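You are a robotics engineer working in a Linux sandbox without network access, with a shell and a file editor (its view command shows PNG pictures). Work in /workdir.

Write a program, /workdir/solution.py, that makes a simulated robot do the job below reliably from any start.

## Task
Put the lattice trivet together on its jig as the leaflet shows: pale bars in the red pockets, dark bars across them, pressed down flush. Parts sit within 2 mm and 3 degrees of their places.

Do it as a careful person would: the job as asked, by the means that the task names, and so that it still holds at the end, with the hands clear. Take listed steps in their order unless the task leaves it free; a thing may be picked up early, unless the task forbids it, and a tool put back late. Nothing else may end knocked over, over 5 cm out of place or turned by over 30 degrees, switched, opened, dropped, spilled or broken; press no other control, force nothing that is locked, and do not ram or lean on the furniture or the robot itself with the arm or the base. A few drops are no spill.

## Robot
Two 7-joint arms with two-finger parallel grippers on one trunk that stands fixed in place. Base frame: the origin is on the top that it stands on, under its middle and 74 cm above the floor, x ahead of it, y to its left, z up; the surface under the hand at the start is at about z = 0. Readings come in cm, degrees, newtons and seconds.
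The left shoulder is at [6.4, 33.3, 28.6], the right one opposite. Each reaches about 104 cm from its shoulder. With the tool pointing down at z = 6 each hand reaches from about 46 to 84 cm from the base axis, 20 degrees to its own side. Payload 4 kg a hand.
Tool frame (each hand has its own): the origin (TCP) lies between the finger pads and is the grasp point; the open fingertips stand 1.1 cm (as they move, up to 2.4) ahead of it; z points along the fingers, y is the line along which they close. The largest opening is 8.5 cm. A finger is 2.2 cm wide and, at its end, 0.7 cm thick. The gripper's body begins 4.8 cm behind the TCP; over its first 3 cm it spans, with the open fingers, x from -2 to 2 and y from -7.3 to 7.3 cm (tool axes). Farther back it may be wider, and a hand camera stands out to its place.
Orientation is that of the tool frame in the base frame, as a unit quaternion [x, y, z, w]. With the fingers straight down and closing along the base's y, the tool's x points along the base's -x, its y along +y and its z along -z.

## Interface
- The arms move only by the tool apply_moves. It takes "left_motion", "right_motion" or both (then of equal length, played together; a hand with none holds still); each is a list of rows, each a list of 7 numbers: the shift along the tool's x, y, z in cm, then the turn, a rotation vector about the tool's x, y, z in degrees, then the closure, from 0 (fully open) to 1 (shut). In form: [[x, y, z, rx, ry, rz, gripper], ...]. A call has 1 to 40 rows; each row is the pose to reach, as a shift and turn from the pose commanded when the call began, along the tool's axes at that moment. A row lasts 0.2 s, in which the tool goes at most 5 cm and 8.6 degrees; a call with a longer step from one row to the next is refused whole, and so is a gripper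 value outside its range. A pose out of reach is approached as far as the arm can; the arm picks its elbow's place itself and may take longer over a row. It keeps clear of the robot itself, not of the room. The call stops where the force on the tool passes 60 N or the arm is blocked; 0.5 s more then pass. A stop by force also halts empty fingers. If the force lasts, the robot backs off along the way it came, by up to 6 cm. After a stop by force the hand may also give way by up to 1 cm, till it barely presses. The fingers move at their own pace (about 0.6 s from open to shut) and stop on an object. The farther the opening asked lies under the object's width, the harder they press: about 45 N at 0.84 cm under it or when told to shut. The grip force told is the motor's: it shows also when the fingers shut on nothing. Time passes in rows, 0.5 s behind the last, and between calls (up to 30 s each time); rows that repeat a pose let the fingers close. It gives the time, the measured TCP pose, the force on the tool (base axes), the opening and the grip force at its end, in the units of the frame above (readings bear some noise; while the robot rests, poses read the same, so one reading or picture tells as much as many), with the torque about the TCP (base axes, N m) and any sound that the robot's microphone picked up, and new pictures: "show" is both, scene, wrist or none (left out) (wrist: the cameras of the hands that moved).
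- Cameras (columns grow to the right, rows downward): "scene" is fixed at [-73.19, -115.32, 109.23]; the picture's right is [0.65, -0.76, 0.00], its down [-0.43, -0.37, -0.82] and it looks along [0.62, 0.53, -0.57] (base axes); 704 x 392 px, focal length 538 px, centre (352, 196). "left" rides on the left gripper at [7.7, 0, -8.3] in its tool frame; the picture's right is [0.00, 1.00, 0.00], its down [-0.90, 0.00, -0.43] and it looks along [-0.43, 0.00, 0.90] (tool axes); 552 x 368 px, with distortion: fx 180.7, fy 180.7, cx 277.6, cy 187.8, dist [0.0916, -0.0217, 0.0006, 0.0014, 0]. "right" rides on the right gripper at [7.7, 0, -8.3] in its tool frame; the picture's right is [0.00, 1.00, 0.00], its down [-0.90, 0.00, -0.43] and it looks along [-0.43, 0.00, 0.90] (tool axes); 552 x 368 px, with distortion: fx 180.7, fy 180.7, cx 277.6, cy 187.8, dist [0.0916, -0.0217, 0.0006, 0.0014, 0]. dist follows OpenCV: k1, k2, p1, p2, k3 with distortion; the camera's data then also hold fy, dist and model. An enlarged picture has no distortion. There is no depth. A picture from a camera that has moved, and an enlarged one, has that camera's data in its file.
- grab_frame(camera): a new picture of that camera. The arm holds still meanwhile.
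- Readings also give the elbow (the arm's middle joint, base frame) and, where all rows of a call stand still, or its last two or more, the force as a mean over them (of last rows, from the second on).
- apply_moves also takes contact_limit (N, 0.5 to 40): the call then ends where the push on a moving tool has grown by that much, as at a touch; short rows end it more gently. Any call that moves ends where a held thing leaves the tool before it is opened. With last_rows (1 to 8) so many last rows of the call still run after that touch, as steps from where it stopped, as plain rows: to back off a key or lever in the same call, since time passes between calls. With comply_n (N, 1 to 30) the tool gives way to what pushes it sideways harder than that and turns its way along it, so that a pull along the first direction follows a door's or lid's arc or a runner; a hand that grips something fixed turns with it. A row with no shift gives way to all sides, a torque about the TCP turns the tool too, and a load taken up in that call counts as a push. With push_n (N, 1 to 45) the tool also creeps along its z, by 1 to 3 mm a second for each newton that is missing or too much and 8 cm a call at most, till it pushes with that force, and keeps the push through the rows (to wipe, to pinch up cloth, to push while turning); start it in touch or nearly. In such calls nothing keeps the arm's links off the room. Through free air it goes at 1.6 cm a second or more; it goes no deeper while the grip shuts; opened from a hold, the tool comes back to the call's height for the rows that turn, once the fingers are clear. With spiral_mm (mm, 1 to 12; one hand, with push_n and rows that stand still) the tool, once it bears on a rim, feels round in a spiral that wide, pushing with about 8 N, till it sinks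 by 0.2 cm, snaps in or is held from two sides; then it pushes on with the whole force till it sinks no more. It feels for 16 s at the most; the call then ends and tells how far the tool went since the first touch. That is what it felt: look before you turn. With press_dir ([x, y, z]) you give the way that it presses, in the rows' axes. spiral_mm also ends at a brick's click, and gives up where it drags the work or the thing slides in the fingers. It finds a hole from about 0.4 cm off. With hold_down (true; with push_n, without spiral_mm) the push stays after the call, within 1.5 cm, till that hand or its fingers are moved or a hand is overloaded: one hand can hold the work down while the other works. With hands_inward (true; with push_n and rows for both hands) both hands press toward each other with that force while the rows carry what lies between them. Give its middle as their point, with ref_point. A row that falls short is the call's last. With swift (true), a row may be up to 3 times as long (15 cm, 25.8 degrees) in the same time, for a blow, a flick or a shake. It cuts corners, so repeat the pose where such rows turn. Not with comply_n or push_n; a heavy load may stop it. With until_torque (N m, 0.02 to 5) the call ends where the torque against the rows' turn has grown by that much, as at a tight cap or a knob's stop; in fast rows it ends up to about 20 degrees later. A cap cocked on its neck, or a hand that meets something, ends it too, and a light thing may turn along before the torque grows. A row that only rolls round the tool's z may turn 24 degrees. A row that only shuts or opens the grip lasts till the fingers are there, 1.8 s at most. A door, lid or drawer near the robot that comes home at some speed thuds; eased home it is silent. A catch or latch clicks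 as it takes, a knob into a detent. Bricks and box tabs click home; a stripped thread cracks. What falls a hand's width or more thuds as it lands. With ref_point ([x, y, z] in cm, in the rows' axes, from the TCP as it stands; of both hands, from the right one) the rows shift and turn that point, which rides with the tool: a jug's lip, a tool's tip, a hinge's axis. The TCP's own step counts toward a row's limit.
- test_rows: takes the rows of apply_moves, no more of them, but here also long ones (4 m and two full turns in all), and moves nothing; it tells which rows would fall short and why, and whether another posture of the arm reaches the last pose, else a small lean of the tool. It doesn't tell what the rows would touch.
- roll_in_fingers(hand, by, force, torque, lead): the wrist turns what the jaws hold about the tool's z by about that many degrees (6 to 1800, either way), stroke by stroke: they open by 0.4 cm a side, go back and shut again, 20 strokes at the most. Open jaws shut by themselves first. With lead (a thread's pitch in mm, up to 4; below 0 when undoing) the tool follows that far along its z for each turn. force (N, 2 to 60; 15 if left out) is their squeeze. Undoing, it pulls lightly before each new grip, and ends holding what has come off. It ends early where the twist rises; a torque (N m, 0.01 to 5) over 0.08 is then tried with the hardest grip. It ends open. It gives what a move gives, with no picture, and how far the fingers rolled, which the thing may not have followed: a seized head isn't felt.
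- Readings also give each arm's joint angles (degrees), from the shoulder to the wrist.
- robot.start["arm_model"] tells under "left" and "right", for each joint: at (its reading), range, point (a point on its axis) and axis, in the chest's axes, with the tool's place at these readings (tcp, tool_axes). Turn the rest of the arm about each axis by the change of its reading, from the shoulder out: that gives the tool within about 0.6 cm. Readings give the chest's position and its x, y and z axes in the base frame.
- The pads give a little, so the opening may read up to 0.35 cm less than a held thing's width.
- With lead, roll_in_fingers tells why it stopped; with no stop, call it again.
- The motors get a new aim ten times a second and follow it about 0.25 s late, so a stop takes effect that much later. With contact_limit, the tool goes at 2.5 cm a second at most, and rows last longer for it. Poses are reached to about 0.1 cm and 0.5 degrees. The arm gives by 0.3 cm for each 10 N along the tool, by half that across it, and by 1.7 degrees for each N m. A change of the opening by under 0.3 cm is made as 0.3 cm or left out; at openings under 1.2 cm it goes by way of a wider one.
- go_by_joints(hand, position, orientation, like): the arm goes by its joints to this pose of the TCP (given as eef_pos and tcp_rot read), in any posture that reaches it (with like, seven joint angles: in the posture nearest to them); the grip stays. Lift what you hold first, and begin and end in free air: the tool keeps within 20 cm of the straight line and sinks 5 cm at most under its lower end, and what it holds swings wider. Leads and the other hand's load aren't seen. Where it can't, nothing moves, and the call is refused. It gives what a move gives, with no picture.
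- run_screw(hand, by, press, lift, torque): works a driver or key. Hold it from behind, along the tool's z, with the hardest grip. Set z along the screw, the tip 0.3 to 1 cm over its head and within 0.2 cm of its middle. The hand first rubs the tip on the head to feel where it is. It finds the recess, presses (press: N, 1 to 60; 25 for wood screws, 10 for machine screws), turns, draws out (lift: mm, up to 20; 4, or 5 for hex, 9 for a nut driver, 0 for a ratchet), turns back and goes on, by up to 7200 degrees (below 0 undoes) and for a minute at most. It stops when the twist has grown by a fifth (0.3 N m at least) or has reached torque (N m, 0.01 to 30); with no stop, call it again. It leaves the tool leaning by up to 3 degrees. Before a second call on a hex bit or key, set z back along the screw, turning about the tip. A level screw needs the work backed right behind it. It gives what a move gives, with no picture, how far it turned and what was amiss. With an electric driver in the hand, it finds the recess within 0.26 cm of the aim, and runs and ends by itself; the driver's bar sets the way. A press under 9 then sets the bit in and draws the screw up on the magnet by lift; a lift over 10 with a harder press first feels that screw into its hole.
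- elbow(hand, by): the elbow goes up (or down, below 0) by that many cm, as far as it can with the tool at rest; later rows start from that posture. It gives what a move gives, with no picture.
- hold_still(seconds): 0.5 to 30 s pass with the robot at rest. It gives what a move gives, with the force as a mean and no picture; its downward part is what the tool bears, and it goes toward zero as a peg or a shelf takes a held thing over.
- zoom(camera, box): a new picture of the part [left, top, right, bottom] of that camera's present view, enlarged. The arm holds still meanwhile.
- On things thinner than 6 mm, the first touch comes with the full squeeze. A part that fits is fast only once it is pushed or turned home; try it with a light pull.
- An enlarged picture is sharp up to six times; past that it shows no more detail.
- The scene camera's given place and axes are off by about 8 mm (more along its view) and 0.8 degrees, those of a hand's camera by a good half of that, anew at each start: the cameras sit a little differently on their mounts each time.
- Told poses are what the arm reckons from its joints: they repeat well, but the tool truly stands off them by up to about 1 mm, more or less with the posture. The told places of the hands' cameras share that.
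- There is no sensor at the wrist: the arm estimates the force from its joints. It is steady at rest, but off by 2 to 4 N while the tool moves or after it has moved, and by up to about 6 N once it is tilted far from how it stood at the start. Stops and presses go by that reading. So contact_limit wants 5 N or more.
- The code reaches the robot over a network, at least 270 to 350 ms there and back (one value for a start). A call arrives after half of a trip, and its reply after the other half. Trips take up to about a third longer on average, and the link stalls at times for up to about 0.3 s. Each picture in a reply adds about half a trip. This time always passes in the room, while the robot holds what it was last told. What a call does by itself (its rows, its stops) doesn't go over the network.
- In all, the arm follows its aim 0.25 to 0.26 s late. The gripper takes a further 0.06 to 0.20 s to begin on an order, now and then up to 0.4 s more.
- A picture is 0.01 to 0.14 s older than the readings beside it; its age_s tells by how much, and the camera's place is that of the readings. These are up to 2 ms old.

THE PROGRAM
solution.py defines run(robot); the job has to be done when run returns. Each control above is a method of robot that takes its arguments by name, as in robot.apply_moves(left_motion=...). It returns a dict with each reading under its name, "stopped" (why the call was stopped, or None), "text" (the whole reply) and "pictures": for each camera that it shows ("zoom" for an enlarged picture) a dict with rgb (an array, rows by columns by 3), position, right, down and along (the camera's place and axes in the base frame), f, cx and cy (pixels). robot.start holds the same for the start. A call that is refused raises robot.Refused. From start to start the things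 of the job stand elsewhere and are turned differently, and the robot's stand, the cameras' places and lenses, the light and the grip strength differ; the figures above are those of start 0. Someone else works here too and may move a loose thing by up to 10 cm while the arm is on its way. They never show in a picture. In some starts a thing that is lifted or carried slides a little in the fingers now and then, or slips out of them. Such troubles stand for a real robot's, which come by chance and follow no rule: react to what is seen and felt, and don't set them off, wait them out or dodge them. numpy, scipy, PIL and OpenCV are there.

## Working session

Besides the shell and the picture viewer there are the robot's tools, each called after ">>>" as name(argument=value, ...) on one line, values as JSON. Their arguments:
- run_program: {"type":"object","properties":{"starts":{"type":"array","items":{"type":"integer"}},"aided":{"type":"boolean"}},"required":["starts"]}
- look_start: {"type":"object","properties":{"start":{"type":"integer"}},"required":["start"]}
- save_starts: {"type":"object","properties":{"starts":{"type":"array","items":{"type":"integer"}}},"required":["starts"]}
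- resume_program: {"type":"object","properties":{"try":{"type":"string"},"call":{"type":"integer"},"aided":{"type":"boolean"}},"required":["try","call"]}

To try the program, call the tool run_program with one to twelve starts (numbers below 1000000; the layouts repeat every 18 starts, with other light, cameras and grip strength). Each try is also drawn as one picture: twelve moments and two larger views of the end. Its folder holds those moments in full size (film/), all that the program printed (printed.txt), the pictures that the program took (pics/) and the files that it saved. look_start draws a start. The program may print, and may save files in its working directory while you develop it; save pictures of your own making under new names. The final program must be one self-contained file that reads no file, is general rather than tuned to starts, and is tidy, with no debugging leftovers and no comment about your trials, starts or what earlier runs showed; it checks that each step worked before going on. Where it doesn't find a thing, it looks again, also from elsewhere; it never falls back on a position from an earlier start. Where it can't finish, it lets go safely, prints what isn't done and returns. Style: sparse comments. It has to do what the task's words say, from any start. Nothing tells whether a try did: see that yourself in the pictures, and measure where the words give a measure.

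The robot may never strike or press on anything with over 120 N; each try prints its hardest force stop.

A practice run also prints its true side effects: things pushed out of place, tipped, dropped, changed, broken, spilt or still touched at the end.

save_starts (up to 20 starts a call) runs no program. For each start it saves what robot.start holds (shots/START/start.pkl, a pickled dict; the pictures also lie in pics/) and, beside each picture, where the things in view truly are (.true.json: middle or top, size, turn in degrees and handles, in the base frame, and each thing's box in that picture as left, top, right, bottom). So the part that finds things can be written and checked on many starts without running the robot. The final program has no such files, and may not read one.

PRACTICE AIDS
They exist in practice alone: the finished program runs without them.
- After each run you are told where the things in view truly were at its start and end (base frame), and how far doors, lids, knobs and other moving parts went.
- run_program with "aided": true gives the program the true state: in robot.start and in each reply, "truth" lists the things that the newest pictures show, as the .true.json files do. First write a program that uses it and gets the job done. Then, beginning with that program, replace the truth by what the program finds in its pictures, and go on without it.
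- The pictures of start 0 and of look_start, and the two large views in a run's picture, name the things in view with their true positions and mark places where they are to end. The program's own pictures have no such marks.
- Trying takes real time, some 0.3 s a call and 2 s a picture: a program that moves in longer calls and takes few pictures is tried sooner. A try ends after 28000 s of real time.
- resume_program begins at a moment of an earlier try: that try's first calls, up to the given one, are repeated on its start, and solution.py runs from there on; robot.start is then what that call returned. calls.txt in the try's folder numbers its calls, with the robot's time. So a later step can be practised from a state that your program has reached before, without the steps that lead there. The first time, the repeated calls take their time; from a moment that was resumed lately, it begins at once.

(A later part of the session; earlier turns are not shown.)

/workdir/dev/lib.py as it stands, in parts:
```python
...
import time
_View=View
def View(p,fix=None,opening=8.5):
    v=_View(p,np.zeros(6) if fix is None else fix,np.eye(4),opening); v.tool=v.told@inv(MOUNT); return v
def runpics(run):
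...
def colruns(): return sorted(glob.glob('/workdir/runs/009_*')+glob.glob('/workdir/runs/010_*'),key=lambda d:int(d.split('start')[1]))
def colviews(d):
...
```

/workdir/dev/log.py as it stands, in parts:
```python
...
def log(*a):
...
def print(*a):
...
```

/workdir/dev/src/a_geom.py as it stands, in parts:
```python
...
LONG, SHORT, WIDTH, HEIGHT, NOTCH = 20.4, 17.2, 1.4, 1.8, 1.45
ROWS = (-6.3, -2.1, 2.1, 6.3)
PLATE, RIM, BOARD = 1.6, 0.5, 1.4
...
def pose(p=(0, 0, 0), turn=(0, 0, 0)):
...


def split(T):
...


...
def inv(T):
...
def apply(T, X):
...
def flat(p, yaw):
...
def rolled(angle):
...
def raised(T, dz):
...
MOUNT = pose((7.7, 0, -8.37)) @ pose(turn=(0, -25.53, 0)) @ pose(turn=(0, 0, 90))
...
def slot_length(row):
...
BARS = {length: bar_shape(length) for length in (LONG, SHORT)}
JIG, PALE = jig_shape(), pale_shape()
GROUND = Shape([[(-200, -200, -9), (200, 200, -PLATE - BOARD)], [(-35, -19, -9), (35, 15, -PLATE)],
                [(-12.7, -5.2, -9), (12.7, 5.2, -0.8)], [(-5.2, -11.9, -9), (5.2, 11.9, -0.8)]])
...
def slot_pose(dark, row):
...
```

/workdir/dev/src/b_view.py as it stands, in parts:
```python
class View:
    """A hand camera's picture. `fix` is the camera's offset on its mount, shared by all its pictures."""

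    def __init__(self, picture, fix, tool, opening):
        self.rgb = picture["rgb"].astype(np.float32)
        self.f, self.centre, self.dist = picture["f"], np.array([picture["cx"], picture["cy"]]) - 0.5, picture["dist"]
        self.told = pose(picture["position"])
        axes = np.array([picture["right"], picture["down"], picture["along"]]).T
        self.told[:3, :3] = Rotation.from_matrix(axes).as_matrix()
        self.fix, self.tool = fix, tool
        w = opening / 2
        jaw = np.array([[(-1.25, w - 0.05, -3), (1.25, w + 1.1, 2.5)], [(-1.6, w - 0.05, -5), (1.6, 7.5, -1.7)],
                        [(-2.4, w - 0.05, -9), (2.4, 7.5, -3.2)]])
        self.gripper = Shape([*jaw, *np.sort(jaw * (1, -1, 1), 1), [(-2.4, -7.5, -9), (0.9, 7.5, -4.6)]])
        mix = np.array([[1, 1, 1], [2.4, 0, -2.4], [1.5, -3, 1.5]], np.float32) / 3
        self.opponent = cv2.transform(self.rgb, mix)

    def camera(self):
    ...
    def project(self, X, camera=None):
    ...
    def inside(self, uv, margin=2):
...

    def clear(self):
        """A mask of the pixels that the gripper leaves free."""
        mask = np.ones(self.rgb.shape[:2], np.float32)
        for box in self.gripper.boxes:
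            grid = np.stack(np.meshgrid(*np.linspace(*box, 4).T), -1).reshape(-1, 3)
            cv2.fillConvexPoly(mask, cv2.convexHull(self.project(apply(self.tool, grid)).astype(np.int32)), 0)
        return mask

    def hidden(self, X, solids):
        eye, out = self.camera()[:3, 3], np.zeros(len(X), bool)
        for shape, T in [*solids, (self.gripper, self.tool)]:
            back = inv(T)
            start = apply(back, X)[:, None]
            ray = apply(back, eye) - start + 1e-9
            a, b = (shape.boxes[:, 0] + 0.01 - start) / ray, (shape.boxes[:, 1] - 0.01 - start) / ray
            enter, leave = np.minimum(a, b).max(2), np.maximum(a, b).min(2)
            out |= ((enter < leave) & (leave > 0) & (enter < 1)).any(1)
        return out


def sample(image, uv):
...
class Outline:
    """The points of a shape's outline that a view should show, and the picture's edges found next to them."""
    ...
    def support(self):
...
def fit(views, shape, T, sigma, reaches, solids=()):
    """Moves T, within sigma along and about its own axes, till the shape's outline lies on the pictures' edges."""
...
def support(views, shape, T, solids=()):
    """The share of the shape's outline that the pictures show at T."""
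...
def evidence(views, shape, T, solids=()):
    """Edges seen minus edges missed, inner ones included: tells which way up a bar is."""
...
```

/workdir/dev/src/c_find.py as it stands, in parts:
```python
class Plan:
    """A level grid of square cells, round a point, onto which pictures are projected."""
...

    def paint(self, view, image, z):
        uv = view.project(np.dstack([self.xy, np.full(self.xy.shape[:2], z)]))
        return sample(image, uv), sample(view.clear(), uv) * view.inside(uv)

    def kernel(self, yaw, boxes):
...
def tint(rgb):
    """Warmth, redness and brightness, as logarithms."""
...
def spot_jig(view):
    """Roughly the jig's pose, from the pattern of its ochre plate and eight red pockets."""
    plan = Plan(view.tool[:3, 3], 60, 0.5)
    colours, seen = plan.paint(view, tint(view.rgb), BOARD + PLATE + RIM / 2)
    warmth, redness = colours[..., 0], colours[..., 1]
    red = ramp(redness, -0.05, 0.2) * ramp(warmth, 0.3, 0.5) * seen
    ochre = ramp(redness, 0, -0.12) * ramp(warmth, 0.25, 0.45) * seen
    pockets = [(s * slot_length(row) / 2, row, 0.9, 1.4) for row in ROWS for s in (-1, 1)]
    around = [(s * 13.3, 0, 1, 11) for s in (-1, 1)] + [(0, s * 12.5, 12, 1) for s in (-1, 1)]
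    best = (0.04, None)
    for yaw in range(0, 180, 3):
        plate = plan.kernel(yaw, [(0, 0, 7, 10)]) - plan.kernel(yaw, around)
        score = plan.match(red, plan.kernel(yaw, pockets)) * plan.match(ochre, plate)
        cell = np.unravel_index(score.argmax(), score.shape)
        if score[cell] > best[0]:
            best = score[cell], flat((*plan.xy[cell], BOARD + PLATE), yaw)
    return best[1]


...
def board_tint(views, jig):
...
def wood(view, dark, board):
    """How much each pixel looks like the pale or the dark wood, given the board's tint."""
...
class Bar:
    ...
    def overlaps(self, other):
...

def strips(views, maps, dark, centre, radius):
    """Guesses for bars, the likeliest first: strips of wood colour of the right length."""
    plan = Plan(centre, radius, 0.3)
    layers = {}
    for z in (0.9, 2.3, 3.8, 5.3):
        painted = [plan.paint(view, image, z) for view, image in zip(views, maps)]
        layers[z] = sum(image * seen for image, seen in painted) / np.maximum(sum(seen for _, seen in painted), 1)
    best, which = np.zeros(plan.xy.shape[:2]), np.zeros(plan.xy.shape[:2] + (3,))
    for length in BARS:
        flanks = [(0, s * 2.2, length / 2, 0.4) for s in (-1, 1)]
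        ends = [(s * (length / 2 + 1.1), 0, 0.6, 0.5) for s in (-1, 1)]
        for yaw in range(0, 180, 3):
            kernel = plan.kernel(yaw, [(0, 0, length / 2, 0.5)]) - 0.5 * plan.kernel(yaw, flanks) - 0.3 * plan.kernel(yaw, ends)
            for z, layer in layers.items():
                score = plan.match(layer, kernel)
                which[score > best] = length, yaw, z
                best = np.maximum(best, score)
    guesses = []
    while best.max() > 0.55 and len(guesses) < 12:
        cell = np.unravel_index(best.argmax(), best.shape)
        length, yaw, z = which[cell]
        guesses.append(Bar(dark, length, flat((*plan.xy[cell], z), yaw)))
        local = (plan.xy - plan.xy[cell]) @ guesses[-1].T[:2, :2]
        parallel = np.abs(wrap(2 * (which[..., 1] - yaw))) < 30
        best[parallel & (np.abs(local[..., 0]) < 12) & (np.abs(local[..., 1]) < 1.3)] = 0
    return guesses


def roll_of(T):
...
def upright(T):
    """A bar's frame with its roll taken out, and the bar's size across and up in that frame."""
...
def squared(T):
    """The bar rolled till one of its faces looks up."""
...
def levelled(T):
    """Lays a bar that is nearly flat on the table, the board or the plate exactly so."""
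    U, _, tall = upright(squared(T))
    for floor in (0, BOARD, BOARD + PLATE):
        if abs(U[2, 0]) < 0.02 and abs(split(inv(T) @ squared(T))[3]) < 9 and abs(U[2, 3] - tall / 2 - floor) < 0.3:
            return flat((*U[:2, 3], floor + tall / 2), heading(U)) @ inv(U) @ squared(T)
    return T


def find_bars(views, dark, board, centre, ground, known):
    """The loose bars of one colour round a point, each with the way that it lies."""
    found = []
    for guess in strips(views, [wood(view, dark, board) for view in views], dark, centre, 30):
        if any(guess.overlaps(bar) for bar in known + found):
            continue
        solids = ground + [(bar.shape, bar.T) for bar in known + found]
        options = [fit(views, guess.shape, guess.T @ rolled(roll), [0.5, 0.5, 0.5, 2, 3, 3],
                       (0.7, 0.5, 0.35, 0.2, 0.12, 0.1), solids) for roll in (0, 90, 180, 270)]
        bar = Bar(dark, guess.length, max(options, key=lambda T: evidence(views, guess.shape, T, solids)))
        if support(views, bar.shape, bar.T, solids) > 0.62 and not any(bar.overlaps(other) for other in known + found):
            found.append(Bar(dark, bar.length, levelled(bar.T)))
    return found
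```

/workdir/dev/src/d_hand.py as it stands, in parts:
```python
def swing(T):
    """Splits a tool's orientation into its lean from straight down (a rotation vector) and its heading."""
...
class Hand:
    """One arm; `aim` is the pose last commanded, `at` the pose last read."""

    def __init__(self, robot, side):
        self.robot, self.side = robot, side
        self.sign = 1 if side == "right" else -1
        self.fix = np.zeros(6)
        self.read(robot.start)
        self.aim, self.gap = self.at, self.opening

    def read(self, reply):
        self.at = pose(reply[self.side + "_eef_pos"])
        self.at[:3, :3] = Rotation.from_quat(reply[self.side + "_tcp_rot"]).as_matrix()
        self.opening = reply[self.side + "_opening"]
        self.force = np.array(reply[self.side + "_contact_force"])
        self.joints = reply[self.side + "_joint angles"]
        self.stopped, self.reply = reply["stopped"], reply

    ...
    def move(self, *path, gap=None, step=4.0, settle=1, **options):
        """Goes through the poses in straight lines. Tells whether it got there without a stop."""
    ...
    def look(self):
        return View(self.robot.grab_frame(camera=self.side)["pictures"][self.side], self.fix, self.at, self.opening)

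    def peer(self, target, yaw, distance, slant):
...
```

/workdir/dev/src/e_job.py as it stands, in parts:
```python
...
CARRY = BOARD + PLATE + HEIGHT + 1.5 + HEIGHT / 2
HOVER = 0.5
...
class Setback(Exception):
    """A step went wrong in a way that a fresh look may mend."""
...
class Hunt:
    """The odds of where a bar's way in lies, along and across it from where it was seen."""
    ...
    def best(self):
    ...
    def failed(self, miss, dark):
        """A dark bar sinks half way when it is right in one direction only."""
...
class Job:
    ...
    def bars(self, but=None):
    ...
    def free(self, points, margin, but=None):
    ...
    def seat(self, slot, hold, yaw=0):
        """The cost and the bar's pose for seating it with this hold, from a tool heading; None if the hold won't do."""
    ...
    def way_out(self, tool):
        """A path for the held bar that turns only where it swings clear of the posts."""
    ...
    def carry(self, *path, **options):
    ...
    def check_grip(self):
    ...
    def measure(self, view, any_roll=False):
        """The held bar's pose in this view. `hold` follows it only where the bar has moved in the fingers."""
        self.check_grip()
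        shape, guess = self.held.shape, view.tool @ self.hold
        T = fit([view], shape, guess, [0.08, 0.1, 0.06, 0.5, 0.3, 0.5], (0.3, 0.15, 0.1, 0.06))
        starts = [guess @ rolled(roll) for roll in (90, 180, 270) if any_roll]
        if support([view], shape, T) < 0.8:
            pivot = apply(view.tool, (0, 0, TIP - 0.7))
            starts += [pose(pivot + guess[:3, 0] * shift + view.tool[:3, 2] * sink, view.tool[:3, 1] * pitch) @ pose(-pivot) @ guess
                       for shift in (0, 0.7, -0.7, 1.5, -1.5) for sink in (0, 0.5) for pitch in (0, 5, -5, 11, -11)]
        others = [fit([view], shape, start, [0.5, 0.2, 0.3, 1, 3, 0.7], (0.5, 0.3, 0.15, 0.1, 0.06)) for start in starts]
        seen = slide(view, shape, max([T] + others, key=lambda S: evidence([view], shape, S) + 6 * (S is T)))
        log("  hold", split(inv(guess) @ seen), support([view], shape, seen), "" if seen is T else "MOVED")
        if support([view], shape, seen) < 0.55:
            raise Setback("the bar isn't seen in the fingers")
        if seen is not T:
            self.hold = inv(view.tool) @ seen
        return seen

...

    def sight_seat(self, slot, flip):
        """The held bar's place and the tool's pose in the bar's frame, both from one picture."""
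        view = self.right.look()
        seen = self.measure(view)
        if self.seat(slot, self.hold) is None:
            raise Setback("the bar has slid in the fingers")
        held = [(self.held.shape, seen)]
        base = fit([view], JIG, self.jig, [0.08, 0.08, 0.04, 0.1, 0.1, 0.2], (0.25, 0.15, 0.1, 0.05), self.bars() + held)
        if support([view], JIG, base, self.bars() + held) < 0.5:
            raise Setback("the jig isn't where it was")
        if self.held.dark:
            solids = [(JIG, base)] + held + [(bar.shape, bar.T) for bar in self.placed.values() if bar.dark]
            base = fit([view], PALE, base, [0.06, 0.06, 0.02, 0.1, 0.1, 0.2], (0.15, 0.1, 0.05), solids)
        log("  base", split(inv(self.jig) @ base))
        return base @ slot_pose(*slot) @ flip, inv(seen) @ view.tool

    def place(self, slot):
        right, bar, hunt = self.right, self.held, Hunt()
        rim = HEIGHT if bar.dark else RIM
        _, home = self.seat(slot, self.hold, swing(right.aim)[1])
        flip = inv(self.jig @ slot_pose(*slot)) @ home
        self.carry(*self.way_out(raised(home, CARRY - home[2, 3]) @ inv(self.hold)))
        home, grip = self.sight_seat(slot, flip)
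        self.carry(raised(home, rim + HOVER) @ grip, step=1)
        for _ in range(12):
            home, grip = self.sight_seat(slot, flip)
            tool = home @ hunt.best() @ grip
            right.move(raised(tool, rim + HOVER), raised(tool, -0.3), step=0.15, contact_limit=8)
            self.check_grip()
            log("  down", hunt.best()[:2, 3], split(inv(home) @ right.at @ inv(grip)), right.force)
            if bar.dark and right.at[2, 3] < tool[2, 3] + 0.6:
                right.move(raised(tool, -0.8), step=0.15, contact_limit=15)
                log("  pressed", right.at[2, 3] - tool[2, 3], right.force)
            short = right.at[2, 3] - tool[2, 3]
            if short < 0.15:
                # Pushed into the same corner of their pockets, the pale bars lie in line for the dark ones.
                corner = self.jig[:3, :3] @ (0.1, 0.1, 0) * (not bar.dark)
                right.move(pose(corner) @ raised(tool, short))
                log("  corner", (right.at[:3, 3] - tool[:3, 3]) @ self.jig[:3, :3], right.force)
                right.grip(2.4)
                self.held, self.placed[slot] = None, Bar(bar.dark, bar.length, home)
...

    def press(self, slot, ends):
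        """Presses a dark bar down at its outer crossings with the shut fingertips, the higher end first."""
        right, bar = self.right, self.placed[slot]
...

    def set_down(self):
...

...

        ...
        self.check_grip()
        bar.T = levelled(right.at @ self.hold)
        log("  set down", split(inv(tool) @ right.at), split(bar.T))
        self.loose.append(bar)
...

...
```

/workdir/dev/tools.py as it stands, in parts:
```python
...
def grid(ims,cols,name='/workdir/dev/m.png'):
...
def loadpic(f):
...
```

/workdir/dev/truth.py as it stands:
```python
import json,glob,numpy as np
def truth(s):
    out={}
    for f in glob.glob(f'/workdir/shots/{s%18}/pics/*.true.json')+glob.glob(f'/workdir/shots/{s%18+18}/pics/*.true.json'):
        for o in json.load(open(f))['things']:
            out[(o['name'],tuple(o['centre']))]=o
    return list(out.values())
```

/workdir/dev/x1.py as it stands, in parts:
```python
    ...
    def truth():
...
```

```bash
cd /workdir; cat runs/015_start17/log.txt | cut -c1-170; python3 -c "
import numpy as np
np.set_printoptions(suppress=True,precision=3)
a=np.loadtxt('runs/015_start17/looks.txt')[:,-6:]; print(a.mean(0),a.std(0),np.abs(a-a.mean(0)).max(0))"
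```

```text
jig 0.92 [ 35.39  -2.77   3.02   0.     0.   135.12] [-0.31  0.09  1.69 -0.22  0.03  0.38]
jig 0.92 [ 35.38  -2.76   3.04  -0.     0.   134.97] [-0.35  0.09  1.68 -0.24  0.04  0.57]
bars [ 52. -20.   3.] 4 
      long dark bar[ 45.6 -15.8   2.3   0.    0.   44.9] -180 
      long dark bar[ 56.6 -26.9   2.3   0.    0.   44.9] -180 
      short dark bar[ 49.2 -19.5   2.3   0.   -0.   44.9] 180 
      short dark bar[ 53.  -23.2   2.3  -0.   -0.   44.8] 180
bars [18. 14.  3.] 8 
      short pale bar[ 14.6  10.4   2.3   0.   -0.  134.9] 0 
      long pale bar[ 11.    6.8   2.3  -0.   -0.  135. ] -0 
      short pale bar[ 18.3  14.1   2.3   0.    0.  135. ] 0 
      long pale bar[ 20.3  24.1   2.3   0.    0.  166.3] 0 
      long dark bar[ 45.6 -15.8   2.3   0.    0.   44.9] -180 
      long dark bar[ 56.6 -26.9   2.3   0.    0.   44.9] -180 
      short dark bar[ 49.2 -19.5   2.3   0.   -0.   44.9] 180 
      short dark bar[ 53.  -23.2   2.3  -0.   -0.   44.8] 180
posture [49.8, 23.8, -18.9, 93.2, -7.0, 59.0, -108.5]
plan long pale bar [ 10.96   6.77   2.3   -0.    -0.   134.99] -0.00 (0, 0, np.float64(1.4)) 3.40 twist 51.49
  sight [ 0.03 -0.06  0.    0.    0.    0.02] 0.92
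  sight [-0.    0.01  0.    0.    0.   -0.01] 0.84
  hold [ 0.02 -0.09  0.1   0.09 -0.06  0.04] 0.96 
  hold [-0.   -0.1   0.05  0.09  0.12  0.04] 0.86 
  base [ 0.01 -0.05 -0.01  0.    0.    0.02]
  hold [-0.06 -0.09  0.05  0.06  0.02 -0.12] 0.85 
  base [-0.02 -0.04 -0.01 -0.01 -0.02  0.02]
  down [0. 0.] [-0.01 -0.01  0.03 -0.09  0.09 -0.14] [-1.6  0.1  1.5]
  corner [0.04 0.04 0.03] [0.5 0.6 1.2]
    ! right 104.40 ['right hand out of reach, approached as far as the arm can: row 1'] [31.4, 27.3, -19.9, 110.4, 13.1, 44.3, 76.2]
posture [31.4, 27.3, -19.9, 110.4, 13.1, 44.3, 76.2]
plan long pale bar [ 20.28  24.11   2.3    0.     0.   166.35] 0.00 (0, 0, np.float64(1.4)) 3.40 twist -90.07
  sight [ 0.04 -0.    0.   -0.   -0.    0.02] 0.92
  sight [ 0.01  0.    0.   -0.   -0.    0.01] 0.88
  hold [-0.04 -0.03  0.06  0.03 -0.07 -0.25] 0.92 
    ! right 122.60 ['stopped in row 6 (right hand): the held thing left the tool; the commanded pose is now the measured one'] [74.8, 39.5, 20.2, 94.6, -17.6, 49.0, -76.2
PRINT Setback: the long pale bar slipped from the fingers
posture [75.5, 37.0, 21.2, 92.9, -16.2, 53.1, -77.3]
bars [29. 11.  9.] 7 
      short pale bar[ 14.6  10.5   2.3   0.   -0.  135.1] -0 
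      short pale bar[ 18.3  14.1   2.3  -0.   -0.  135.2] -0 
      long pale bar[ 25.7  16.3   3.3  -6.3   1.2 159. ] 2 
      short dark bar[ 47.9 -13.9   2.3   0.    0.   43.6] -180 
      long dark bar[ 56.6 -26.9   2.3   0.    0.   44.9] -180 
      short dark bar[ 49.2 -19.5   2.3   0.   -0.   44.9] 180 
      short dark bar[ 53.  -23.2   2.3  -0.   -0.   44.8] 180
inspect (False, 2.1) [[0.03, 0.06, -0.0], [0.03, 0.02, 0.02]] 0.91
posture [43.7, 27.9, 20.5, 102.1, -32.4, 63.4, -52.2]
plan long pale bar [ 25.74  16.3    3.28  -6.33   1.17 159.01] 2.48 (0, 0, np.float64(1.4589175979046702)) 3.48 twist 90.26
  sight [ 0.04 -0.05 -0.   -0.   -0.   -0.04] 0.90
  sight [ 0.08  0.03 -0.   -0.   -0.   -0.02] 0.93
  hold [-0.06 -0.09 -0.04  0.03  0.06 -0.1 ] 0.91 
  hold [-0.05 -0.09 -0.07  0.08 -0.03 -0.04] 0.85 
  base [ 0.01 -0.04 -0.03 -0.02  0.01 -0.02]
  hold [-0.07 -0.07 -0.02  0.1  -0.02 -0.04] 0.82 
  base [ 0.   -0.04 -0.    0.02 -0.   -0.03]
  down [0. 0.] [-0.    0.    0.08  0.19 -0.22  0.09] [-0.4  0.4  3. ]
  corner [0.02 0.02 0.08] [ 2.  -0.5  1.1]
posture [34.4, 31.3, -16.5, 102.0, 11.1, 48.4, 78.8]
plan short pale bar [ 18.27  14.12   2.3   -0.    -0.   135.15] -0.00 (0, 0, np.float64(1.4)) 3.40 twist 59.21
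  sight [-0.03 -0.08  0.    0.    0.   -0.16] 0.91
  sight [ 0.   -0.01  0.    0.    0.   -0.05] 0.84
  hold [ 0.03 -0.07  0.06  0.05 -0.   -0.07] 0.92 
  hold [ 0.04 -0.09 -0.18  0.07 -0.23 -0.01] 0.82 
  base [-0.   -0.04 -0.03  0.01 -0.01  0.  ]
  hold [ 0.01 -0.11 -0.15  0.1  -0.24 -0.03] 0.85 
  base [ 0.   -0.07 -0.03 -0.02  0.02  0.05]
  down [0. 0.] [-0.   -0.03  0.08  0.16 -0.11 -0.1 ] [-0.5  0.   1. ]
  corner [0.04 0.06 0.14] [1.7 0.3 1.8]
posture [31.6, 22.6, -18.9, 117.8, 11.4, 41.0, 77.1]
plan short pale bar [ 14.59  10.46   2.3    0.    -0.   135.09] -0.00 (0, 0, np.float64(1.4)) 3.40 twist 55.69
  sight [-0.03 -0.08  0.    0.    0.   -0.18] 0.92
  sight [ 0.01 -0.01  0.    0.    0.    0.05] 0.83
  hold [-0.03 -0.05  0.07  0.06  0.03  0.  ] 0.94 
  hold [-0.02 -0.07  0.06  0.02  0.12 -0.01] 0.89 
  base [ 0.01 -0.02 -0.01 -0.    0.01 -0.07]
  hold [ 0.03 -0.09  0.09  0.06  0.07  0.  ] 0.87 
  base [ 0.04 -0.02 -0.01  0.    0.01 -0.08]
  down [0. 0.] [ 0.04 -0.02  0.04 -0.22  0.15  0.06] [-1.4  0.3  2.5]
  corner [0.07 0.06 0.07] [1.9 2.3 0.5]
inspect (False, 2.1) [[0.03, 0.07, -0.03], [0.03, 0.03, 0.03]] 0.93
inspect (False, -2.1) [[0.02, 0.03, 0.04], [0.02, -0.01, 0.03]] 0.91
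inspect (False, 6.3) [[0.03, 0.06, 0.0], [0.03, 0.06, 0.02]] 0.88
inspect (False, -6.3) [[0.02, 0.05, 0.0], [0.02, 0.04, 0.03]] 0.88
posture [42.3, 27.7, 18.2, 102.1, -31.2, 62.8, -53.2]
plan long dark bar [ 56.65 -26.89   2.3    0.     0.    44.94] -180.00 (0, 0, np.float64(1.4000000000000004)) 3.40 twist 37.67
  sight [ 0.05  0.02 -0.    0.   -0.   -0.04] 0.99
  sight [-0.02 -0.   -0.    0.   -0.   -0.06] 0.98
  hold [-0.02 -0.05 -0.02 -0.04 -0.06  0.11] 0.98 
  hold [-0.02 -0.04 -0.03 -0.03 -0.07  0.12] 0.93 
  base [ 0.02  0.02  0.01  0.03  0.01 -0.02]
  hold [-0.01 -0.07 -0.02 -0.04 -0.03  0.09] 0.90 
  base [ 0.03  0.02  0.01  0.03  0.   -0.02]
  down [0. 0.] [ 0.09 -0.   -0.76  0.11  0.11 -0.2 ] [-0.8  1.   0.1]
  hold [-0.01 -0.02 -0.01 -0.02 -0.04  0.07] 0.90 
  base [-0.03  0.    0.05  0.06 -0.01 -0.04]
  down [0. 0.] [-0.04  0.04  0.05 -0.11 -0.2   0.27] [-0.9  1.2  1.3]
  pressed -0.09 [0.3 0.5 0.4]
  corner [-0.03  0.   -0.09] [-0.7  1.   1.5]
posture [54.0, 28.3, 7.8, 106.1, -5.2, 46.3, 1.3]
PRINT Not done: no long dark bar was found; 5 of 8 bars are in
[ 0.01  -0.018  0.005 -0.013  0.025  0.024] [0.053 0.069 0.021 0.053 0.043 0.063] [0.15  0.115 0.055 0.131 0.097 0.138]
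```

```bash
cd /workdir; cat > dev/t9.py <<'EOF'
exec(open('/workdir/dev/lib.py').read())
a=np.loadtxt('/workdir/runs/015_start17/looks.txt')
for r in a[::2]:
    T=pose(r[:3],r[3:6]); print(r[:3].round(0),round(swing(T)[1]),'tool',r[-6:-3].round(2),'base',(T[:3,:3]@r[-6:-3]).round(2),(T[:3,:3]@r[-3:]).round(2))
EOF
python3 dev/t9.py
```

```text
[ 36. -12.  40.] 0 tool [-0.01 -0.08  0.  ] base [-0.01  0.08 -0.  ] [-0.06  0.   -0.1 ]
[36. -1. 17.] 76 tool [ 0.01 -0.02 -0.05] base [-0.02  0.04  0.04] [0.02 0.   0.05]
[37. -4. 19.] -39 tool [-0.11 -0.1   0.04] base [-0.02  0.15  0.  ] [-0.04 -0.04  0.1 ]
[ 55. -20.  24.] 0 tool [-0.03 -0.04 -0.02] base [-0.03  0.04  0.03] [-0.09 -0.06 -0.11]
[20. 16. 24.] 45 tool [ 0.02 -0.08  0.  ] base [-0.04  0.07 -0.01] [-0.   -0.06 -0.13]
[20. 12. 24.] -45 tool [-0.1  -0.05  0.03] base [-0.04  0.11 -0.  ] [-0.11  0.04  0.05]
[11.  7.  6.] 135 tool [0.06 0.02 0.03] base [-0.03  0.06 -0.03] [-0.09  0.08 -0.01]
[34. -4.  9.] 135 tool [ 0.08  0.09 -0.02] base [0.   0.12 0.02] [-0.01 -0.02  0.01]
[20. 24. 11.] -13 tool [ 0.   -0.06  0.04] base [ 0.02  0.06 -0.04] [ 0.03  0.03 -0.07]
[20. 24.  9.] -13 tool [-0.04 -0.06  0.  ] base [-0.02  0.07  0.  ] [-0.   -0.08 -0.07]
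[32. 11. 24.] 0 tool [-0.01 -0.13  0.01] base [-0.01  0.13 -0.  ] [-0.04  0.04 -0.13]
[36. -2. 17.] 45 tool [ 0.02 -0.08 -0.  ] base [-0.05  0.07 -0.  ] [-0.03  0.01 -0.13]
[36. -4. 17.] -45 tool [-0.11 -0.06  0.06] base [-0.04  0.13 -0.02] [-0.05 -0.01  0.04]
[26. 16.  7.] 159 tool [-0.    0.07 -0.01] base [0.03 0.06 0.01] [ 0.07 -0.03 -0.04]
[37. -1.  9.] 135 tool [0.06 0.08 0.02] base [ 0.01  0.1  -0.02] [-0.02  0.05  0.01]
[18. 14. 11.] 135 tool [ 0.11  0.04 -0.03] base [-0.05  0.11  0.03] [0.02 0.05 0.11]
[18. 14.  9.] 135 tool [ 0.06  0.05 -0.01] base [-0.01  0.08  0.01] [ 0.04  0.07 -0.11]
[31. -7.  7.] 135 tool [ 0.05  0.09 -0.01] base [0.03 0.1  0.01] [ 0.08  0.05 -0.02]
[15. 10.  6.] 135 tool [0.02 0.06 0.  ] base [ 0.03  0.06 -0.01] [-0.02 -0.01 -0.02]
[40.  2.  9.] 135 tool [0.06 0.05 0.  ] base [-0.01  0.08 -0.  ] [-0.04 -0.05 -0.03]
[36. -2. 17.] 45 tool [ 0.01 -0.07 -0.  ] base [-0.05  0.06  0.  ] [-0.03 -0.08  0.06]
[36. -4. 17.] -45 tool [-0.09 -0.08  0.01] base [-0.    0.12  0.02] [-0.04 -0.05  0.03]
[ 57. -27.   6.] 45 tool [ 0.03 -0.08  0.01] base [-0.03  0.08 -0.01] [ 0.   -0.04  0.03]
[34. -1.  9.] 45 tool [ 0.02 -0.05  0.02] base [-0.02  0.05 -0.02] [-0.04 -0.05 -0.02]
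[34. -1.  8.] 45 tool [ 0.05 -0.03  0.02] base [ 0.01  0.06 -0.02] [-0.08 -0.1   0.01]
```

```bash
cd /workdir; python3 - <<'EOF'
p='dev/src/b_view.py'; s=open(p).read()
s=s.replace('def __init__(self, picture, fix, tool, opening):','def __init__(self, picture, fix, opening):')
s=s.replace('self.fix, self.tool = fix, tool','self.fix, self.tool = fix, self.told @ inv(MOUNT)')
open(p,'w').write(s)
p='dev/src/d_hand.py'; s=open(p).read()
s=s.replace('''        return View(self.robot.grab_frame(camera=self.side)["pictures"][self.side], self.fix, self.at, self.opening)
''','''        view = View(self.robot.grab_frame(camera=self.side)["pictures"][self.side], self.fix, self.opening)
        step = pose(0.25 * (view.tool - self.at)[:3, 3])
        self.bias, self.at, self.aim = step @ self.bias, step @ self.at, step @ self.aim
        return view
''')
s=s.replace('''    """One arm; `aim` is the pose last commanded, `at` the pose last read."""''','''    """One arm; `aim` is the pose last commanded, `at` the pose last read. `bias` keeps both in line with its camera."""''')
s=s.replace("self.fix = np.zeros(6)\n","self.fix, self.bias = np.zeros(6), pose()\n")
s=s.replace('self.at = pose(reply[self.side + "_eef_pos"])','self.at = self.bias @ pose(reply[self.side + "_eef_pos"])')
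open(p,'w').write(s)
p='dev/lib.py'; s=open(p).read()
s=s.replace("v=_View(p,np.zeros(6) if fix is None else fix,np.eye(4),opening); v.tool=v.told@inv(MOUNT); return v","return _View(p,np.zeros(6) if fix is None else fix,opening)")
open(p,'w').write(s)

p='dev/src/e_job.py'; s=open(p).read()
a=s.index('    def sight_seat('); b=s.index('    def press(')
s=s[:a]+'''    def sight_seat(self, slot, flip):
        """From one picture: the held bar's place, how far it is off that place, and the tool's pose in the bar's frame."""
        view = self.right.look()
        seen = self.measure(view)
        if self.seat(slot, self.hold) is None:
            raise Setback("the bar has slid in the fingers")
        held = [(self.held.shape, seen)]
        base = fit([view], JIG, self.jig, [0.08, 0.08, 0.04, 0.1, 0.1, 0.2], (0.25, 0.15, 0.1, 0.05), self.bars() + held)
        if support([view], JIG, base, self.bars() + held) < 0.5:
            raise Setback("the jig isn't where it was")
        if self.held.dark:
            solids = [(JIG, base)] + held + [(bar.shape, bar.T) for bar in self.placed.values() if bar.dark]
            base = fit([view], PALE, base, [0.06, 0.06, 0.02, 0.1, 0.1, 0.2], (0.15, 0.1, 0.05), solids)
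        home = base @ slot_pose(*slot) @ flip
        log("  base", split(inv(self.jig) @ base), "miss", split(inv(home) @ seen))
        return home, split(inv(home) @ seen), inv(seen) @ view.tool

    def place(self, slot):
        right, bar, hunt = self.right, self.held, Hunt()
        rim = HEIGHT if bar.dark else RIM
        _, home = self.seat(slot, self.hold, swing(right.aim)[1])
        flip = inv(self.jig @ slot_pose(*slot)) @ home
        self.carry(*self.way_out(raised(home, CARRY - home[2, 3]) @ inv(self.hold)))
        home, _, grip = self.sight_seat(slot, flip)
        self.carry(raised(home, rim + HOVER) @ grip, step=1)
        home, _, grip = self.sight_seat(slot, flip)
        for _ in range(14):
            tool = home @ hunt.best() @ grip
            right.move(raised(tool, rim + HOVER), raised(tool, -0.4), step=0.15, contact_limit=8)
            self.check_grip()
            log("  down", hunt.best()[:2, 3], split(inv(home) @ right.at @ inv(grip)), right.force)
            if bar.dark and right.at[2, 3] < tool[2, 3] + 0.6:
                right.move(raised(tool, -0.9), step=0.15, contact_limit=15)
                log("  pressed", right.at[2, 3] - tool[2, 3], right.force)
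            short = right.at[2, 3] - tool[2, 3]
            if short < 0.25:
                # Pushed into the same corner of their pockets, the pale bars lie in line for the dark ones.
                corner = self.jig[:3, :3] @ (0.1, 0.1, 0) * (not bar.dark)
                right.move(pose(corner) @ raised(tool, short))
                log("  corner", (right.at[:3, 3] - tool[:3, 3]) @ self.jig[:3, :3], right.force)
                right.grip(2.4)
                self.held, self.placed[slot] = None, Bar(bar.dark, bar.length, home)
                right.move(raised(right.aim, 7), step=2)
                return
            if short > rim + 0.35:
                raise Setback(f"something is in the {bar}'s way")
            home, miss, grip = self.sight_seat(slot, flip)
            hunt.failed(miss, bar.dark)
            self.carry(raised(right.aim, rim + HOVER - short), step=0.5)
        raise Setback(f"the {bar} won't go in")

'''+s[b:]
s=s.replace('''        T = fit([view], shape, guess, [0.08, 0.1, 0.06, 0.5, 0.3, 0.5], (0.3, 0.15, 0.1, 0.06))
        starts''','''        T = fit([view], shape, guess, [0.08, 0.1, 0.06, 0.5, 0.3, 0.5], (0.3, 0.15, 0.1, 0.06))
        if np.linalg.norm((T - guess)[:3, 3]) > 0.15:
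            T = fit([view], shape, T, [0.15, 0.1, 0.15, 0.5, 1, 0.5], (0.15, 0.1, 0.06))
            self.hold = inv(view.tool) @ T
        starts''')
open(p,'w').write(s)
EOF
cat > dev/t9.py <<'EOF'
exec(open('/workdir/dev/lib.py').read())
d='/workdir/runs/011_start17/pics/'
fix=np.array([-0.35,0.1,1.68,-0.24,0.03,0.56])
jig=flat((35.38,-2.76,3.04),134.97)
V0=[View(loadpic(f),fix) for f in runpics('011')[1:6]]
board=board_tint(V0,jig)
placed=[Bar(False,slot_length(r),jig@slot_pose(False,r)) for r in ROWS]
ground=[(GROUND,jig),(JIG,jig)]; solids=ground+[(b.shape,b.T) for b in placed]
for ns in ((854,856,858),(860,862,864)):
    V=[View(loadpic(d+f'{n}_right.png'),fix) for n in ns]
    t=time.time(); G=strips(V,[wood(v,True,board) for v in V],True,jig[:3,3],30); print('strips',time.time()-t)
    for g in G: print(g.length,split(g.T))
    g=min(G,key=lambda g:np.linalg.norm(g.T[:2,3]-jig[:2,3]))
    for roll in range(0,360,45):
        t=time.time()
        T=fit(V,g.shape,g.T@rolled(roll),[0.5,0.5,0.7,12,4,3],(0.7,0.5,0.35,0.2,0.12,0.1),solids)
        print(roll,split(upright(T)[0]),round(roll_of(T)),round(support(V,g.shape,T,solids),2),round(evidence(V,g.shape,T,solids)),round(time.time()-t,2))
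grid([np.uint8(wood(v,True,board)[...,None].repeat(3,2)*255) for v in V],3)
EOF
python3 dev/t9.py
```

```text
strips 1.3526043891906738
20.4 [33.88 -1.86  5.3   0.    0.   45.  ]
17.2 [ 49.18 -20.16   2.3    0.     0.    45.  ]
17.2 [ 49.48 -22.26   0.9    0.     0.    45.  ]
17.2 [ 48.88 -18.06   3.8    0.     0.    48.  ]
17.2 [ 48.28 -16.26   5.3    0.     0.    48.  ]
17.2 [34.78  1.14  3.8   0.    0.   42.  ]
17.2 [ 52.48 -27.36   0.9    0.     0.    48.  ]
17.2 [ 50.68 -26.46   2.3    0.     0.    51.  ]
17.2 [ 48.88 -25.26   3.8    0.     0.    48.  ]
0 [33.794 -1.235  5.13   0.098 -0.237 44.946] -8 0.38 -128 0.09
45 [33.845 -1.413  5.18   0.122 -0.297 44.834] 49 0.55 -14 0.09
90 [33.893 -1.412  4.968 -0.084  0.202 45.132] 69 0.4 -115 0.09
135 [33.871 -1.422  5.227 -0.017  0.041 45.045] 127 0.47 -39 0.09
180 [34.111 -1.684  5.111 -0.018  0.043 44.977] 179 0.45 -54 0.08
225 [33.852 -1.397  5.16   0.061 -0.148 44.872] -129 0.81 95 0.09
270 [33.885 -1.383  5.181  0.034 -0.083 44.979] -59 0.58 -2 0.09
315 [33.897 -1.368  5.182 -0.057  0.137 45.043] -53 0.61 0 0.09
strips 1.362065076828003
17.2 [ 49.48 -20.16   2.3    0.     0.    45.  ]
17.2 [ 53.08 -23.76   2.3    0.     0.    45.  ]
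20.4 [33.88 -1.56  5.3   0.    0.   45.  ]
17.2 [ 48.88 -18.66   3.8    0.     0.    48.  ]
17.2 [ 53.68 -25.26   0.9    0.     0.    45.  ]
17.2 [ 52.48 -21.96   3.8    0.     0.    48.  ]
17.2 [ 50.08 -21.66   0.9    0.     0.    42.  ]
17.2 [ 48.58 -16.86   5.3    0.     0.    48.  ]
17.2 [ 54.28 -27.06   3.8    0.     0.    48.  ]
17.2 [ 54.88 -28.86   2.3    0.     0.    45.  ]
17.2 [ 55.18 -31.26   0.9    0.     0.    42.  ]
0 [33.715 -1.237  4.65   0.045 -0.109 44.986] -10 0.52 -39 0.09
45 [33.858 -1.403  5.203  0.246 -0.597 44.805] 48 0.52 -19 0.09
90 [33.865 -1.403  5.15   0.003 -0.006 44.99 ] 107 0.48 -42 0.09
135 [33.86  -1.411  5.217  0.035 -0.085 44.981] 124 0.48 -48 0.09
180 [34.044 -1.592  5.504  0.45  -1.09  44.847] -175 0.5 -49 0.08
225 [33.851 -1.379  5.147  0.15  -0.365 44.837] -132 0.79 110 0.09
270 [33.85  -1.368  5.139 -0.192  0.462 45.16 ] -78 0.63 -4 0.09
315 [33.869 -1.371  5.148  0.006 -0.015 44.975] -56 0.68 15 0.09
```

```bash
cd /workdir; python3 - <<'EOF'
p='dev/src/b_view.py'; s=open(p).read()
a=s.index('    def clear(self):'); b=s.index('    def hidden(')
s=s[:a]+'''    def clear(self, solids=()):
        """A mask of the pixels that the gripper and these solids leave free."""
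        mask = np.ones(self.rgb.shape[:2], np.float32)
        for shape, T in [*solids, (self.gripper, self.tool)]:
            for box in shape.boxes:
                uv = self.project(apply(T, np.stack(np.meshgrid(*np.linspace(*box, 4).T), -1).reshape(-1, 3)))
                uv = uv[self.inside(uv, -150)]
                if len(uv):
                    cv2.fillConvexPoly(mask, cv2.convexHull(uv.astype(np.int32)), 0)
        return mask

'''+s[b:]
open(p,'w').write(s)
p='dev/src/c_find.py'; s=open(p).read()
s=s.replace('''    def paint(self, view, image, z):
        uv = view.project(np.dstack([self.xy, np.full(self.xy.shape[:2], z)]))
        return sample(image, uv), sample(view.clear(), uv) * view.inside(uv)
''','''    def paint(self, view, image, mask, z):
        uv = view.project(np.dstack([self.xy, np.full(self.xy.shape[:2], z)]))
        return sample(image, uv), sample(mask, uv) * view.inside(uv)
''')
s=s.replace('plan.paint(view, tint(view.rgb), BOARD','plan.paint(view, tint(view.rgb), view.clear(), BOARD')
s=s.replace('''def strips(views, maps, dark, centre, radius):
    """Guesses for bars, the likeliest first: strips of wood colour of the right length."""
    plan = Plan(centre, radius, 0.3)
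    layers = {}
    for z in (0.9, 2.3, 3.8, 5.3):
        painted = [plan.paint(view, image, z) for view, image in zip(views, maps)]
''','''def strips(views, dark, board, centre, known, least):
    """Guesses for bars besides the known ones, the likeliest first: strips of wood colour of the right length."""
    plan = Plan(centre, 30, 0.3)
    maps = [(view, wood(view, dark, board), view.clear([(bar.shape, bar.T) for bar in known if bar.dark == dark])) for view in views]
    layers = {}
    for z in (0.9, 2.3, 3.8, 5.3):
        painted = [plan.paint(*source, z) for source in maps]
''')
s=s.replace('while best.max() > 0.55 and','while best.max() > least and')
a=s.index('def find_bars(')
s=s[:a]+'''def shown(views, bar, solids):
    """Whether the views show the bar's outline, and both its ends."""
    outlines = [Outline(view, bar.shape, bar.T, 0, solids) for view in views]
    x, votes = np.concatenate([o.X[:, 0] for o in outlines]), np.concatenate([o.support() for o in outlines])
    ends = [votes[side * x > bar.length / 2 - 0.01] for side in (-1, 1)]
    return votes.sum() > 0.62 * len(votes) and all(end.sum() > max(1.5, 0.35 * len(end)) for end in ends)


def best_fit(views, dark, starts, sigma, solids):
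    fits = [Bar(dark, length, fit(views, BARS[length], T, sigma, (0.7, 0.5, 0.35, 0.2, 0.12, 0.1), solids)) for length, T in starts]
    return max(fits, key=lambda bar: evidence(views, bar.shape, bar.T, solids))


def lying_square(views, guess, solids):
    starts = [(guess.length, guess.T @ rolled(roll)) for roll in (0, 90, 180, 270)]
    return best_fit(views, guess.dark, starts, [0.5, 0.5, 0.5, 2, 3, 3], solids)


def lying_askew(views, guess, solids):
    """Searches slope, length and roll in turn."""
    bar, sigma = guess, [0.5, 0.5, 0.7, 12, 4, 3]
    starts = [(bar.length, raised(bar.T, dz) @ pose(turn=(0, pitch, 0)) @ rolled(roll))
              for dz in (-0.6, 0.6) for pitch in (0, 6, -6, 12, -12) for roll in (0, 45)]
    bar = best_fit(views, guess.dark, starts, sigma, solids)
    for _ in range(2):
        bar = best_fit(views, guess.dark, [(bar.length, bar.T @ rolled(roll)) for roll in range(0, 360, 45)], sigma, solids)
        if shown(views, bar, solids):
            break
        starts = [(length, bar.T @ pose((x, 0, 0))) for length in BARS for x in np.arange(-4, 5) * 0.8]
        bar = best_fit(views, guess.dark, starts, sigma, solids)
    return bar


def find_bars(views, dark, board, centre, ground, known):
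    """The bars of one colour round a point, besides the known ones, each with the way that it lies."""
    found = []
    for search, least, most in ((lying_square, 0.55, 12), (lying_askew, 0.4, 3)):
        if sum(bar.dark == dark for bar in known + found) >= len(ROWS):
            break
        for guess in strips(views, dark, board, centre, known + found, least)[:most]:
            if any(guess.overlaps(other) for other in known + found):
                continue
            solids = ground + [(other.shape, other.T) for other in known + found]
            bar = search(views, guess, solids)
            if shown(views, bar, solids) and not any(bar.overlaps(other) for other in known + found) \\
                    and (search is lying_askew or levelled(bar.T) is not bar.T):
                found.append(Bar(dark, bar.length, levelled(bar.T)))
    return found
'''
open(p,'w').write(s)
EOF
cat dev/t7.py; cat dev/col1.py
```

```text
exec(open('/workdir/dev/lib.py').read())
cal=pickle.load(open('/workdir/dev/cal2.pkl','rb'))
def scores(views,maps,sh,T):
    a=np.concatenate([Outline(v,sh,T,0).support() for v in views])
    b=np.concatenate([Outline(v,sh,T,0,(),True).support() for v in views])
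    I=U=0
    for v,m in zip(views,maps):
        M=np.zeros(m.shape,np.uint8)
        for box in sh.boxes:
            g=np.stack(np.meshgrid(*np.linspace(*box,3).T),-1).reshape(-1,3)
            cv2.fillConvexPoly(M,cv2.convexHull((v.project(apply(T,g))*16).astype(np.int32)),255,cv2.LINE_8,4)
        near=cv2.dilate(M,np.ones((9,9)))>0; near&=v.clear()>0; M=M/255
        I+=np.minimum(M,m)[near].sum(); U+=np.maximum(M,m)[near].sum()
    return [a.mean(),(a-.5).sum()/100,b.mean(),(b-.5).sum()/100,I/U]
R={}
for d in colruns():
    s=int(d.split('start')[1])
    if s in (3,12): continue
    V=colviews(d); J,V[0].fix[:]=cal[s]; board=board_tint(V[:5],J)
    for o in [o for o in truth(s) if 'maple' in o['name']]+[o for o in truth(s) if 'walnut' in o['name']][:1]:
        dark='walnut' in o['name']; sh=BARS[o['size'][0]]; side=V[8:11] if dark else V[5:8]
        near=min(V[11:],key=lambda v:np.linalg.norm(v.tool[:2,3]-o['centre'][:2]))
        for tag,views in (('3',side),('2',side[::2]),('3+a',side+[near]),('a',[near])):
            maps=[wood(v,dark,board) for v in views]; S=[];Ts=[]
            for roll in (0,90,180,270):
                T=fit(views,sh,flat(o['centre'],o['yaw'])@pose(turn=(roll+o['tilt'],0,0)),[.5,.5,.5,2,3,3] if tag!='a' else [.3,.2,.2,.5,.5,1],(.5,.35,.2,.12,.1))
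                S.append(scores(views,maps,sh,T)); Ts.append(T)
            S=np.array(S); k=0 if o['tilt']!=90 else (0,2)[int(S[2,3]>S[0,3])]
            R.setdefault((tag,dark),[]).append(np.r_[S[k]-np.delete(S,k,0).max(0),S[k]])
for k,m in R.items():
    m=np.array(m); print(k,'mean',m.mean(0)[:5],'min',m.min(0)[:5],'z',(m.mean(0)/m.std(0))[:5].round(1),'val',m.min(0)[5:])

import pickle
np.set_printoptions(suppress=True,precision=2,linewidth=170)
def run(robot):
    truth=robot.start['truth']
    L,R=Hand(robot,'left'),Hand(robot,'right')
    def note(tag,H=R):
        if H.stopped or 'reach' in H.reply['text']: print(tag,H.at[:3,3],'twist',round(H.twist(H.at)),'q7',H.wrist,H.stopped,[l for l in H.reply['text'].split('\n') if not l.startswith(('left_','right_','chest','right joint','left joint'))])
    L.move(raised(L.aim,42-L.aim[2,3]),downward((32,56,42),100)); note('park',L)
    R.move(raised(R.aim,40-R.aim[2,3]),downward((36,-12,40),0)); note('survey'); R.look()
    j=[o for o in truth if o['name']=='trivet jig'][0]
    jig=flat(j['centre'][:2]+[3],j['yaw']+180)
    for twist,dist,slant in ((-90,24,30),(-20,19,10),(40,22,34),(100,22,20)):
        R.peer(jig[:3,3],twist,dist,slant); note('cal')
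    for u,tw in ((24,(100,0,-100)),(-24,(-100,0,100))):
        for t in tw:
            R.peer(apply(jig,(u,1,-1)),t,30,22); note('side')
    R.move(downward(jig[:3,3]+[0,0,18],R.bearing(jig[:3,3])))
    for o in [o for o in truth if 'maple' in o['name']]+[o for o in truth if 'walnut' in o['name']][:1]:
        p=np.array(o['centre'])
        G=min((downward(p+[0,0,10],o['yaw']+k) for k in (0,180)),key=lambda T:abs(R.twist(T)))
        R.move(G,gap=3.4); note('bar'); R.look()
    R.move(downward((30,-10,30),0))
```

```bash
cd /workdir; python3 - <<'EOF'
p='dev/src/c_find.py'; s=open(p).read()
a=s.index('def find_bars(')
s=s[:a]+'''def find_bars(views, dark, board, centre, ground, known):
    """The bars of one colour round a point, besides the known ones, each with the way that it lies."""
    bars, searches = list(known), [lying_square, lying_askew]
    while searches and sum(bar.dark == dark for bar in bars) < len(ROWS):
        search = searches.pop(0)
        for guess in strips(views, dark, board, centre, bars)[:12 if search is lying_square else 3]:
            if any(guess.overlaps(other) for other in bars):
                continue
            solids = ground + [(other.shape, other.T) for other in bars]
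            bar = search(views, guess, solids)
            level = levelled(bar.T)
            if shown(views, bar, solids) and not any(bar.overlaps(other) for other in bars):
                if level is not None or search is lying_askew:
                    bars.append(Bar(dark, bar.length, bar.T if level is None else level))
                if search is lying_askew:
                    searches.append(search)
                    break
    return bars[len(known):]
'''
s=s.replace('def strips(views, dark, board, centre, known, least):','def strips(views, dark, board, centre, known):').replace('best.max() > least','best.max() > 0.45')
s=s.replace('''@ inv(U) @ squared(T)
    return T
''','''@ inv(U) @ squared(T)
    return None
''').replace('"""Lays a bar that is nearly flat on the table, the board or the plate exactly so."""','"""Lays a bar that is nearly flat on the table, the board or the plate exactly so; None for any other."""')
open(p,'w').write(s)
p='dev/src/e_job.py'; s=open(p).read()
s=s.replace("        bar.T = levelled(right.at @ self.hold)\n","        bar.T = spot @ inv(U) @ self.hold\n")
open(p,'w').write(s)
EOF
cat > dev/t10.py <<'EOF'
exec(open('/workdir/dev/lib.py').read())
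cal=pickle.load(open('/workdir/dev/cal2.pkl','rb'))
for d in colruns():
    s=int(d.split('start')[1])
    V=colviews(d); J,V[0].fix[:]=cal[s]; board=board_tint(V[:5],J); ground=[(GROUND,J),(JIG,J)]
    t=time.time(); bars=[]
    for views,u in ((V[5:8],24),(V[8:11],-24)):
        for dark in (False,True): bars+=find_bars(views,dark,board,apply(J,(u,0,0)),ground,bars)
    out=[]
    for b in bars:
        o=min([o for o in truth(s) if 'bar' in o['name']],key=lambda o:np.linalg.norm(b.T[:3,3]-o['centre']))
        e=np.linalg.norm(b.T[:3,3]-o['centre']); ok=o['size'][0]==b.length and ('walnut' in o['name'])==b.dark and abs(abs(roll_of(b.T))-o['tilt'])<3
        out.append(f"{e:.2f}"+('' if ok else f'!{b} {roll_of(b.T):.0f} {o["tilt"]}'))
    print(s,len(bars),*out,f'{time.time()-t:.0f}s',flush=True)
d='/workdir/runs/011_start17/pics/'
fix=np.array([-0.35,0.1,1.68,-0.24,0.03,0.56])
jig=flat((35.38,-2.76,3.04),134.97)
board=board_tint([View(loadpic(f),fix) for f in runpics('011')[1:6]],jig)
placed=[Bar(False,slot_length(r),jig@slot_pose(False,r)) for r in ROWS]
for ns in ((854,856,858),(860,862,864)):
    V=[View(loadpic(d+f'{n}_right.png'),fix) for n in ns]; t=time.time()
    for b in find_bars(V,True,board,jig[:3,3],[(GROUND,jig),(JIG,jig)],placed): print(b,split(upright(b.T)[0]),roll_of(b.T))
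    print(time.time()-t)
EOF
python3 dev/t10.py
```

```text
0 9 0.14 0.16 0.14 0.16 22.35!short dark bar 165 0 0.11 0.11 0.12 0.16 16s
1 9 0.10 0.09 0.11 0.03 3.14!short dark bar -180 180 0.01 0.13 0.07 0.09 24s
2 9 0.01 0.05 0.03 18.87!short dark bar 164 0 27.15!long pale bar -126 180 0.05 0.04 0.07 0.04 40s
3 9 0.07 0.07 0.06 0.08 18.32!short dark bar -133 0 0.05 0.06 0.02 0.05 17s
4 11 0.08 0.07 0.07 0.08 5.88!short dark bar 93 180 3.97!short dark bar -95 180 19.38!short dark bar -119 0 0.05 0.05 0.01 0.12 23s
8 10 0.07 0.10 0.06 0.12 5.47!short dark bar 147 180 3.99!short dark bar -134 180 0.08 0.09 0.08 0.17 36s
9 10 0.20 0.16 0.01 0.13 5.39!short dark bar 8 180 5.95!short dark bar 141 180 0.09 0.07 0.04 0.13 44s
10 9 0.08 0.03 0.05 0.03 22.17!short dark bar 164 0 0.01 0.05 0.02 0.05 22s
12 4 0.06 0.04 0.03 0.12 46s
13 8 0.15 0.12 0.21 0.24 0.20 0.23 0.26 0.11 25s
15 8 0.14 0.15 0.10 0.10 0.13 0.05 0.10 0.22 27s
16 9 0.09 0.02 0.08 0.08 26.24!short dark bar -117 0 0.21 0.19 0.17 0.15 15s
29 10 0.18 0.22 0.25 0.19 20.50!short dark bar -122 0 6.09!short dark bar -128 180 0.26 0.20 0.25 0.11 28s
32 10 0.06 0.16 0.04 0.11 6.69!short dark bar 143 180 6.94!short dark bar 133 180 0.05 0.08 0.12 0.09 22s
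long dark bar [33.853 -1.396  5.159  0.059 -0.142 44.874] -129.26678353425476
short dark bar [ 49.257 -19.433   2.467   0.486  -1.141  46.111] 173.2764217543088
25.48320984840393
short dark bar [ 49.38  -19.665   2.3    -0.     -0.     44.473] -180.0
short dark bar [ 53.125 -23.426   2.3    -0.      0.     44.638] -180.0
long dark bar [33.851 -1.379  5.147  0.151 -0.367 44.836] -131.5558979910075
18.045335292816162
```

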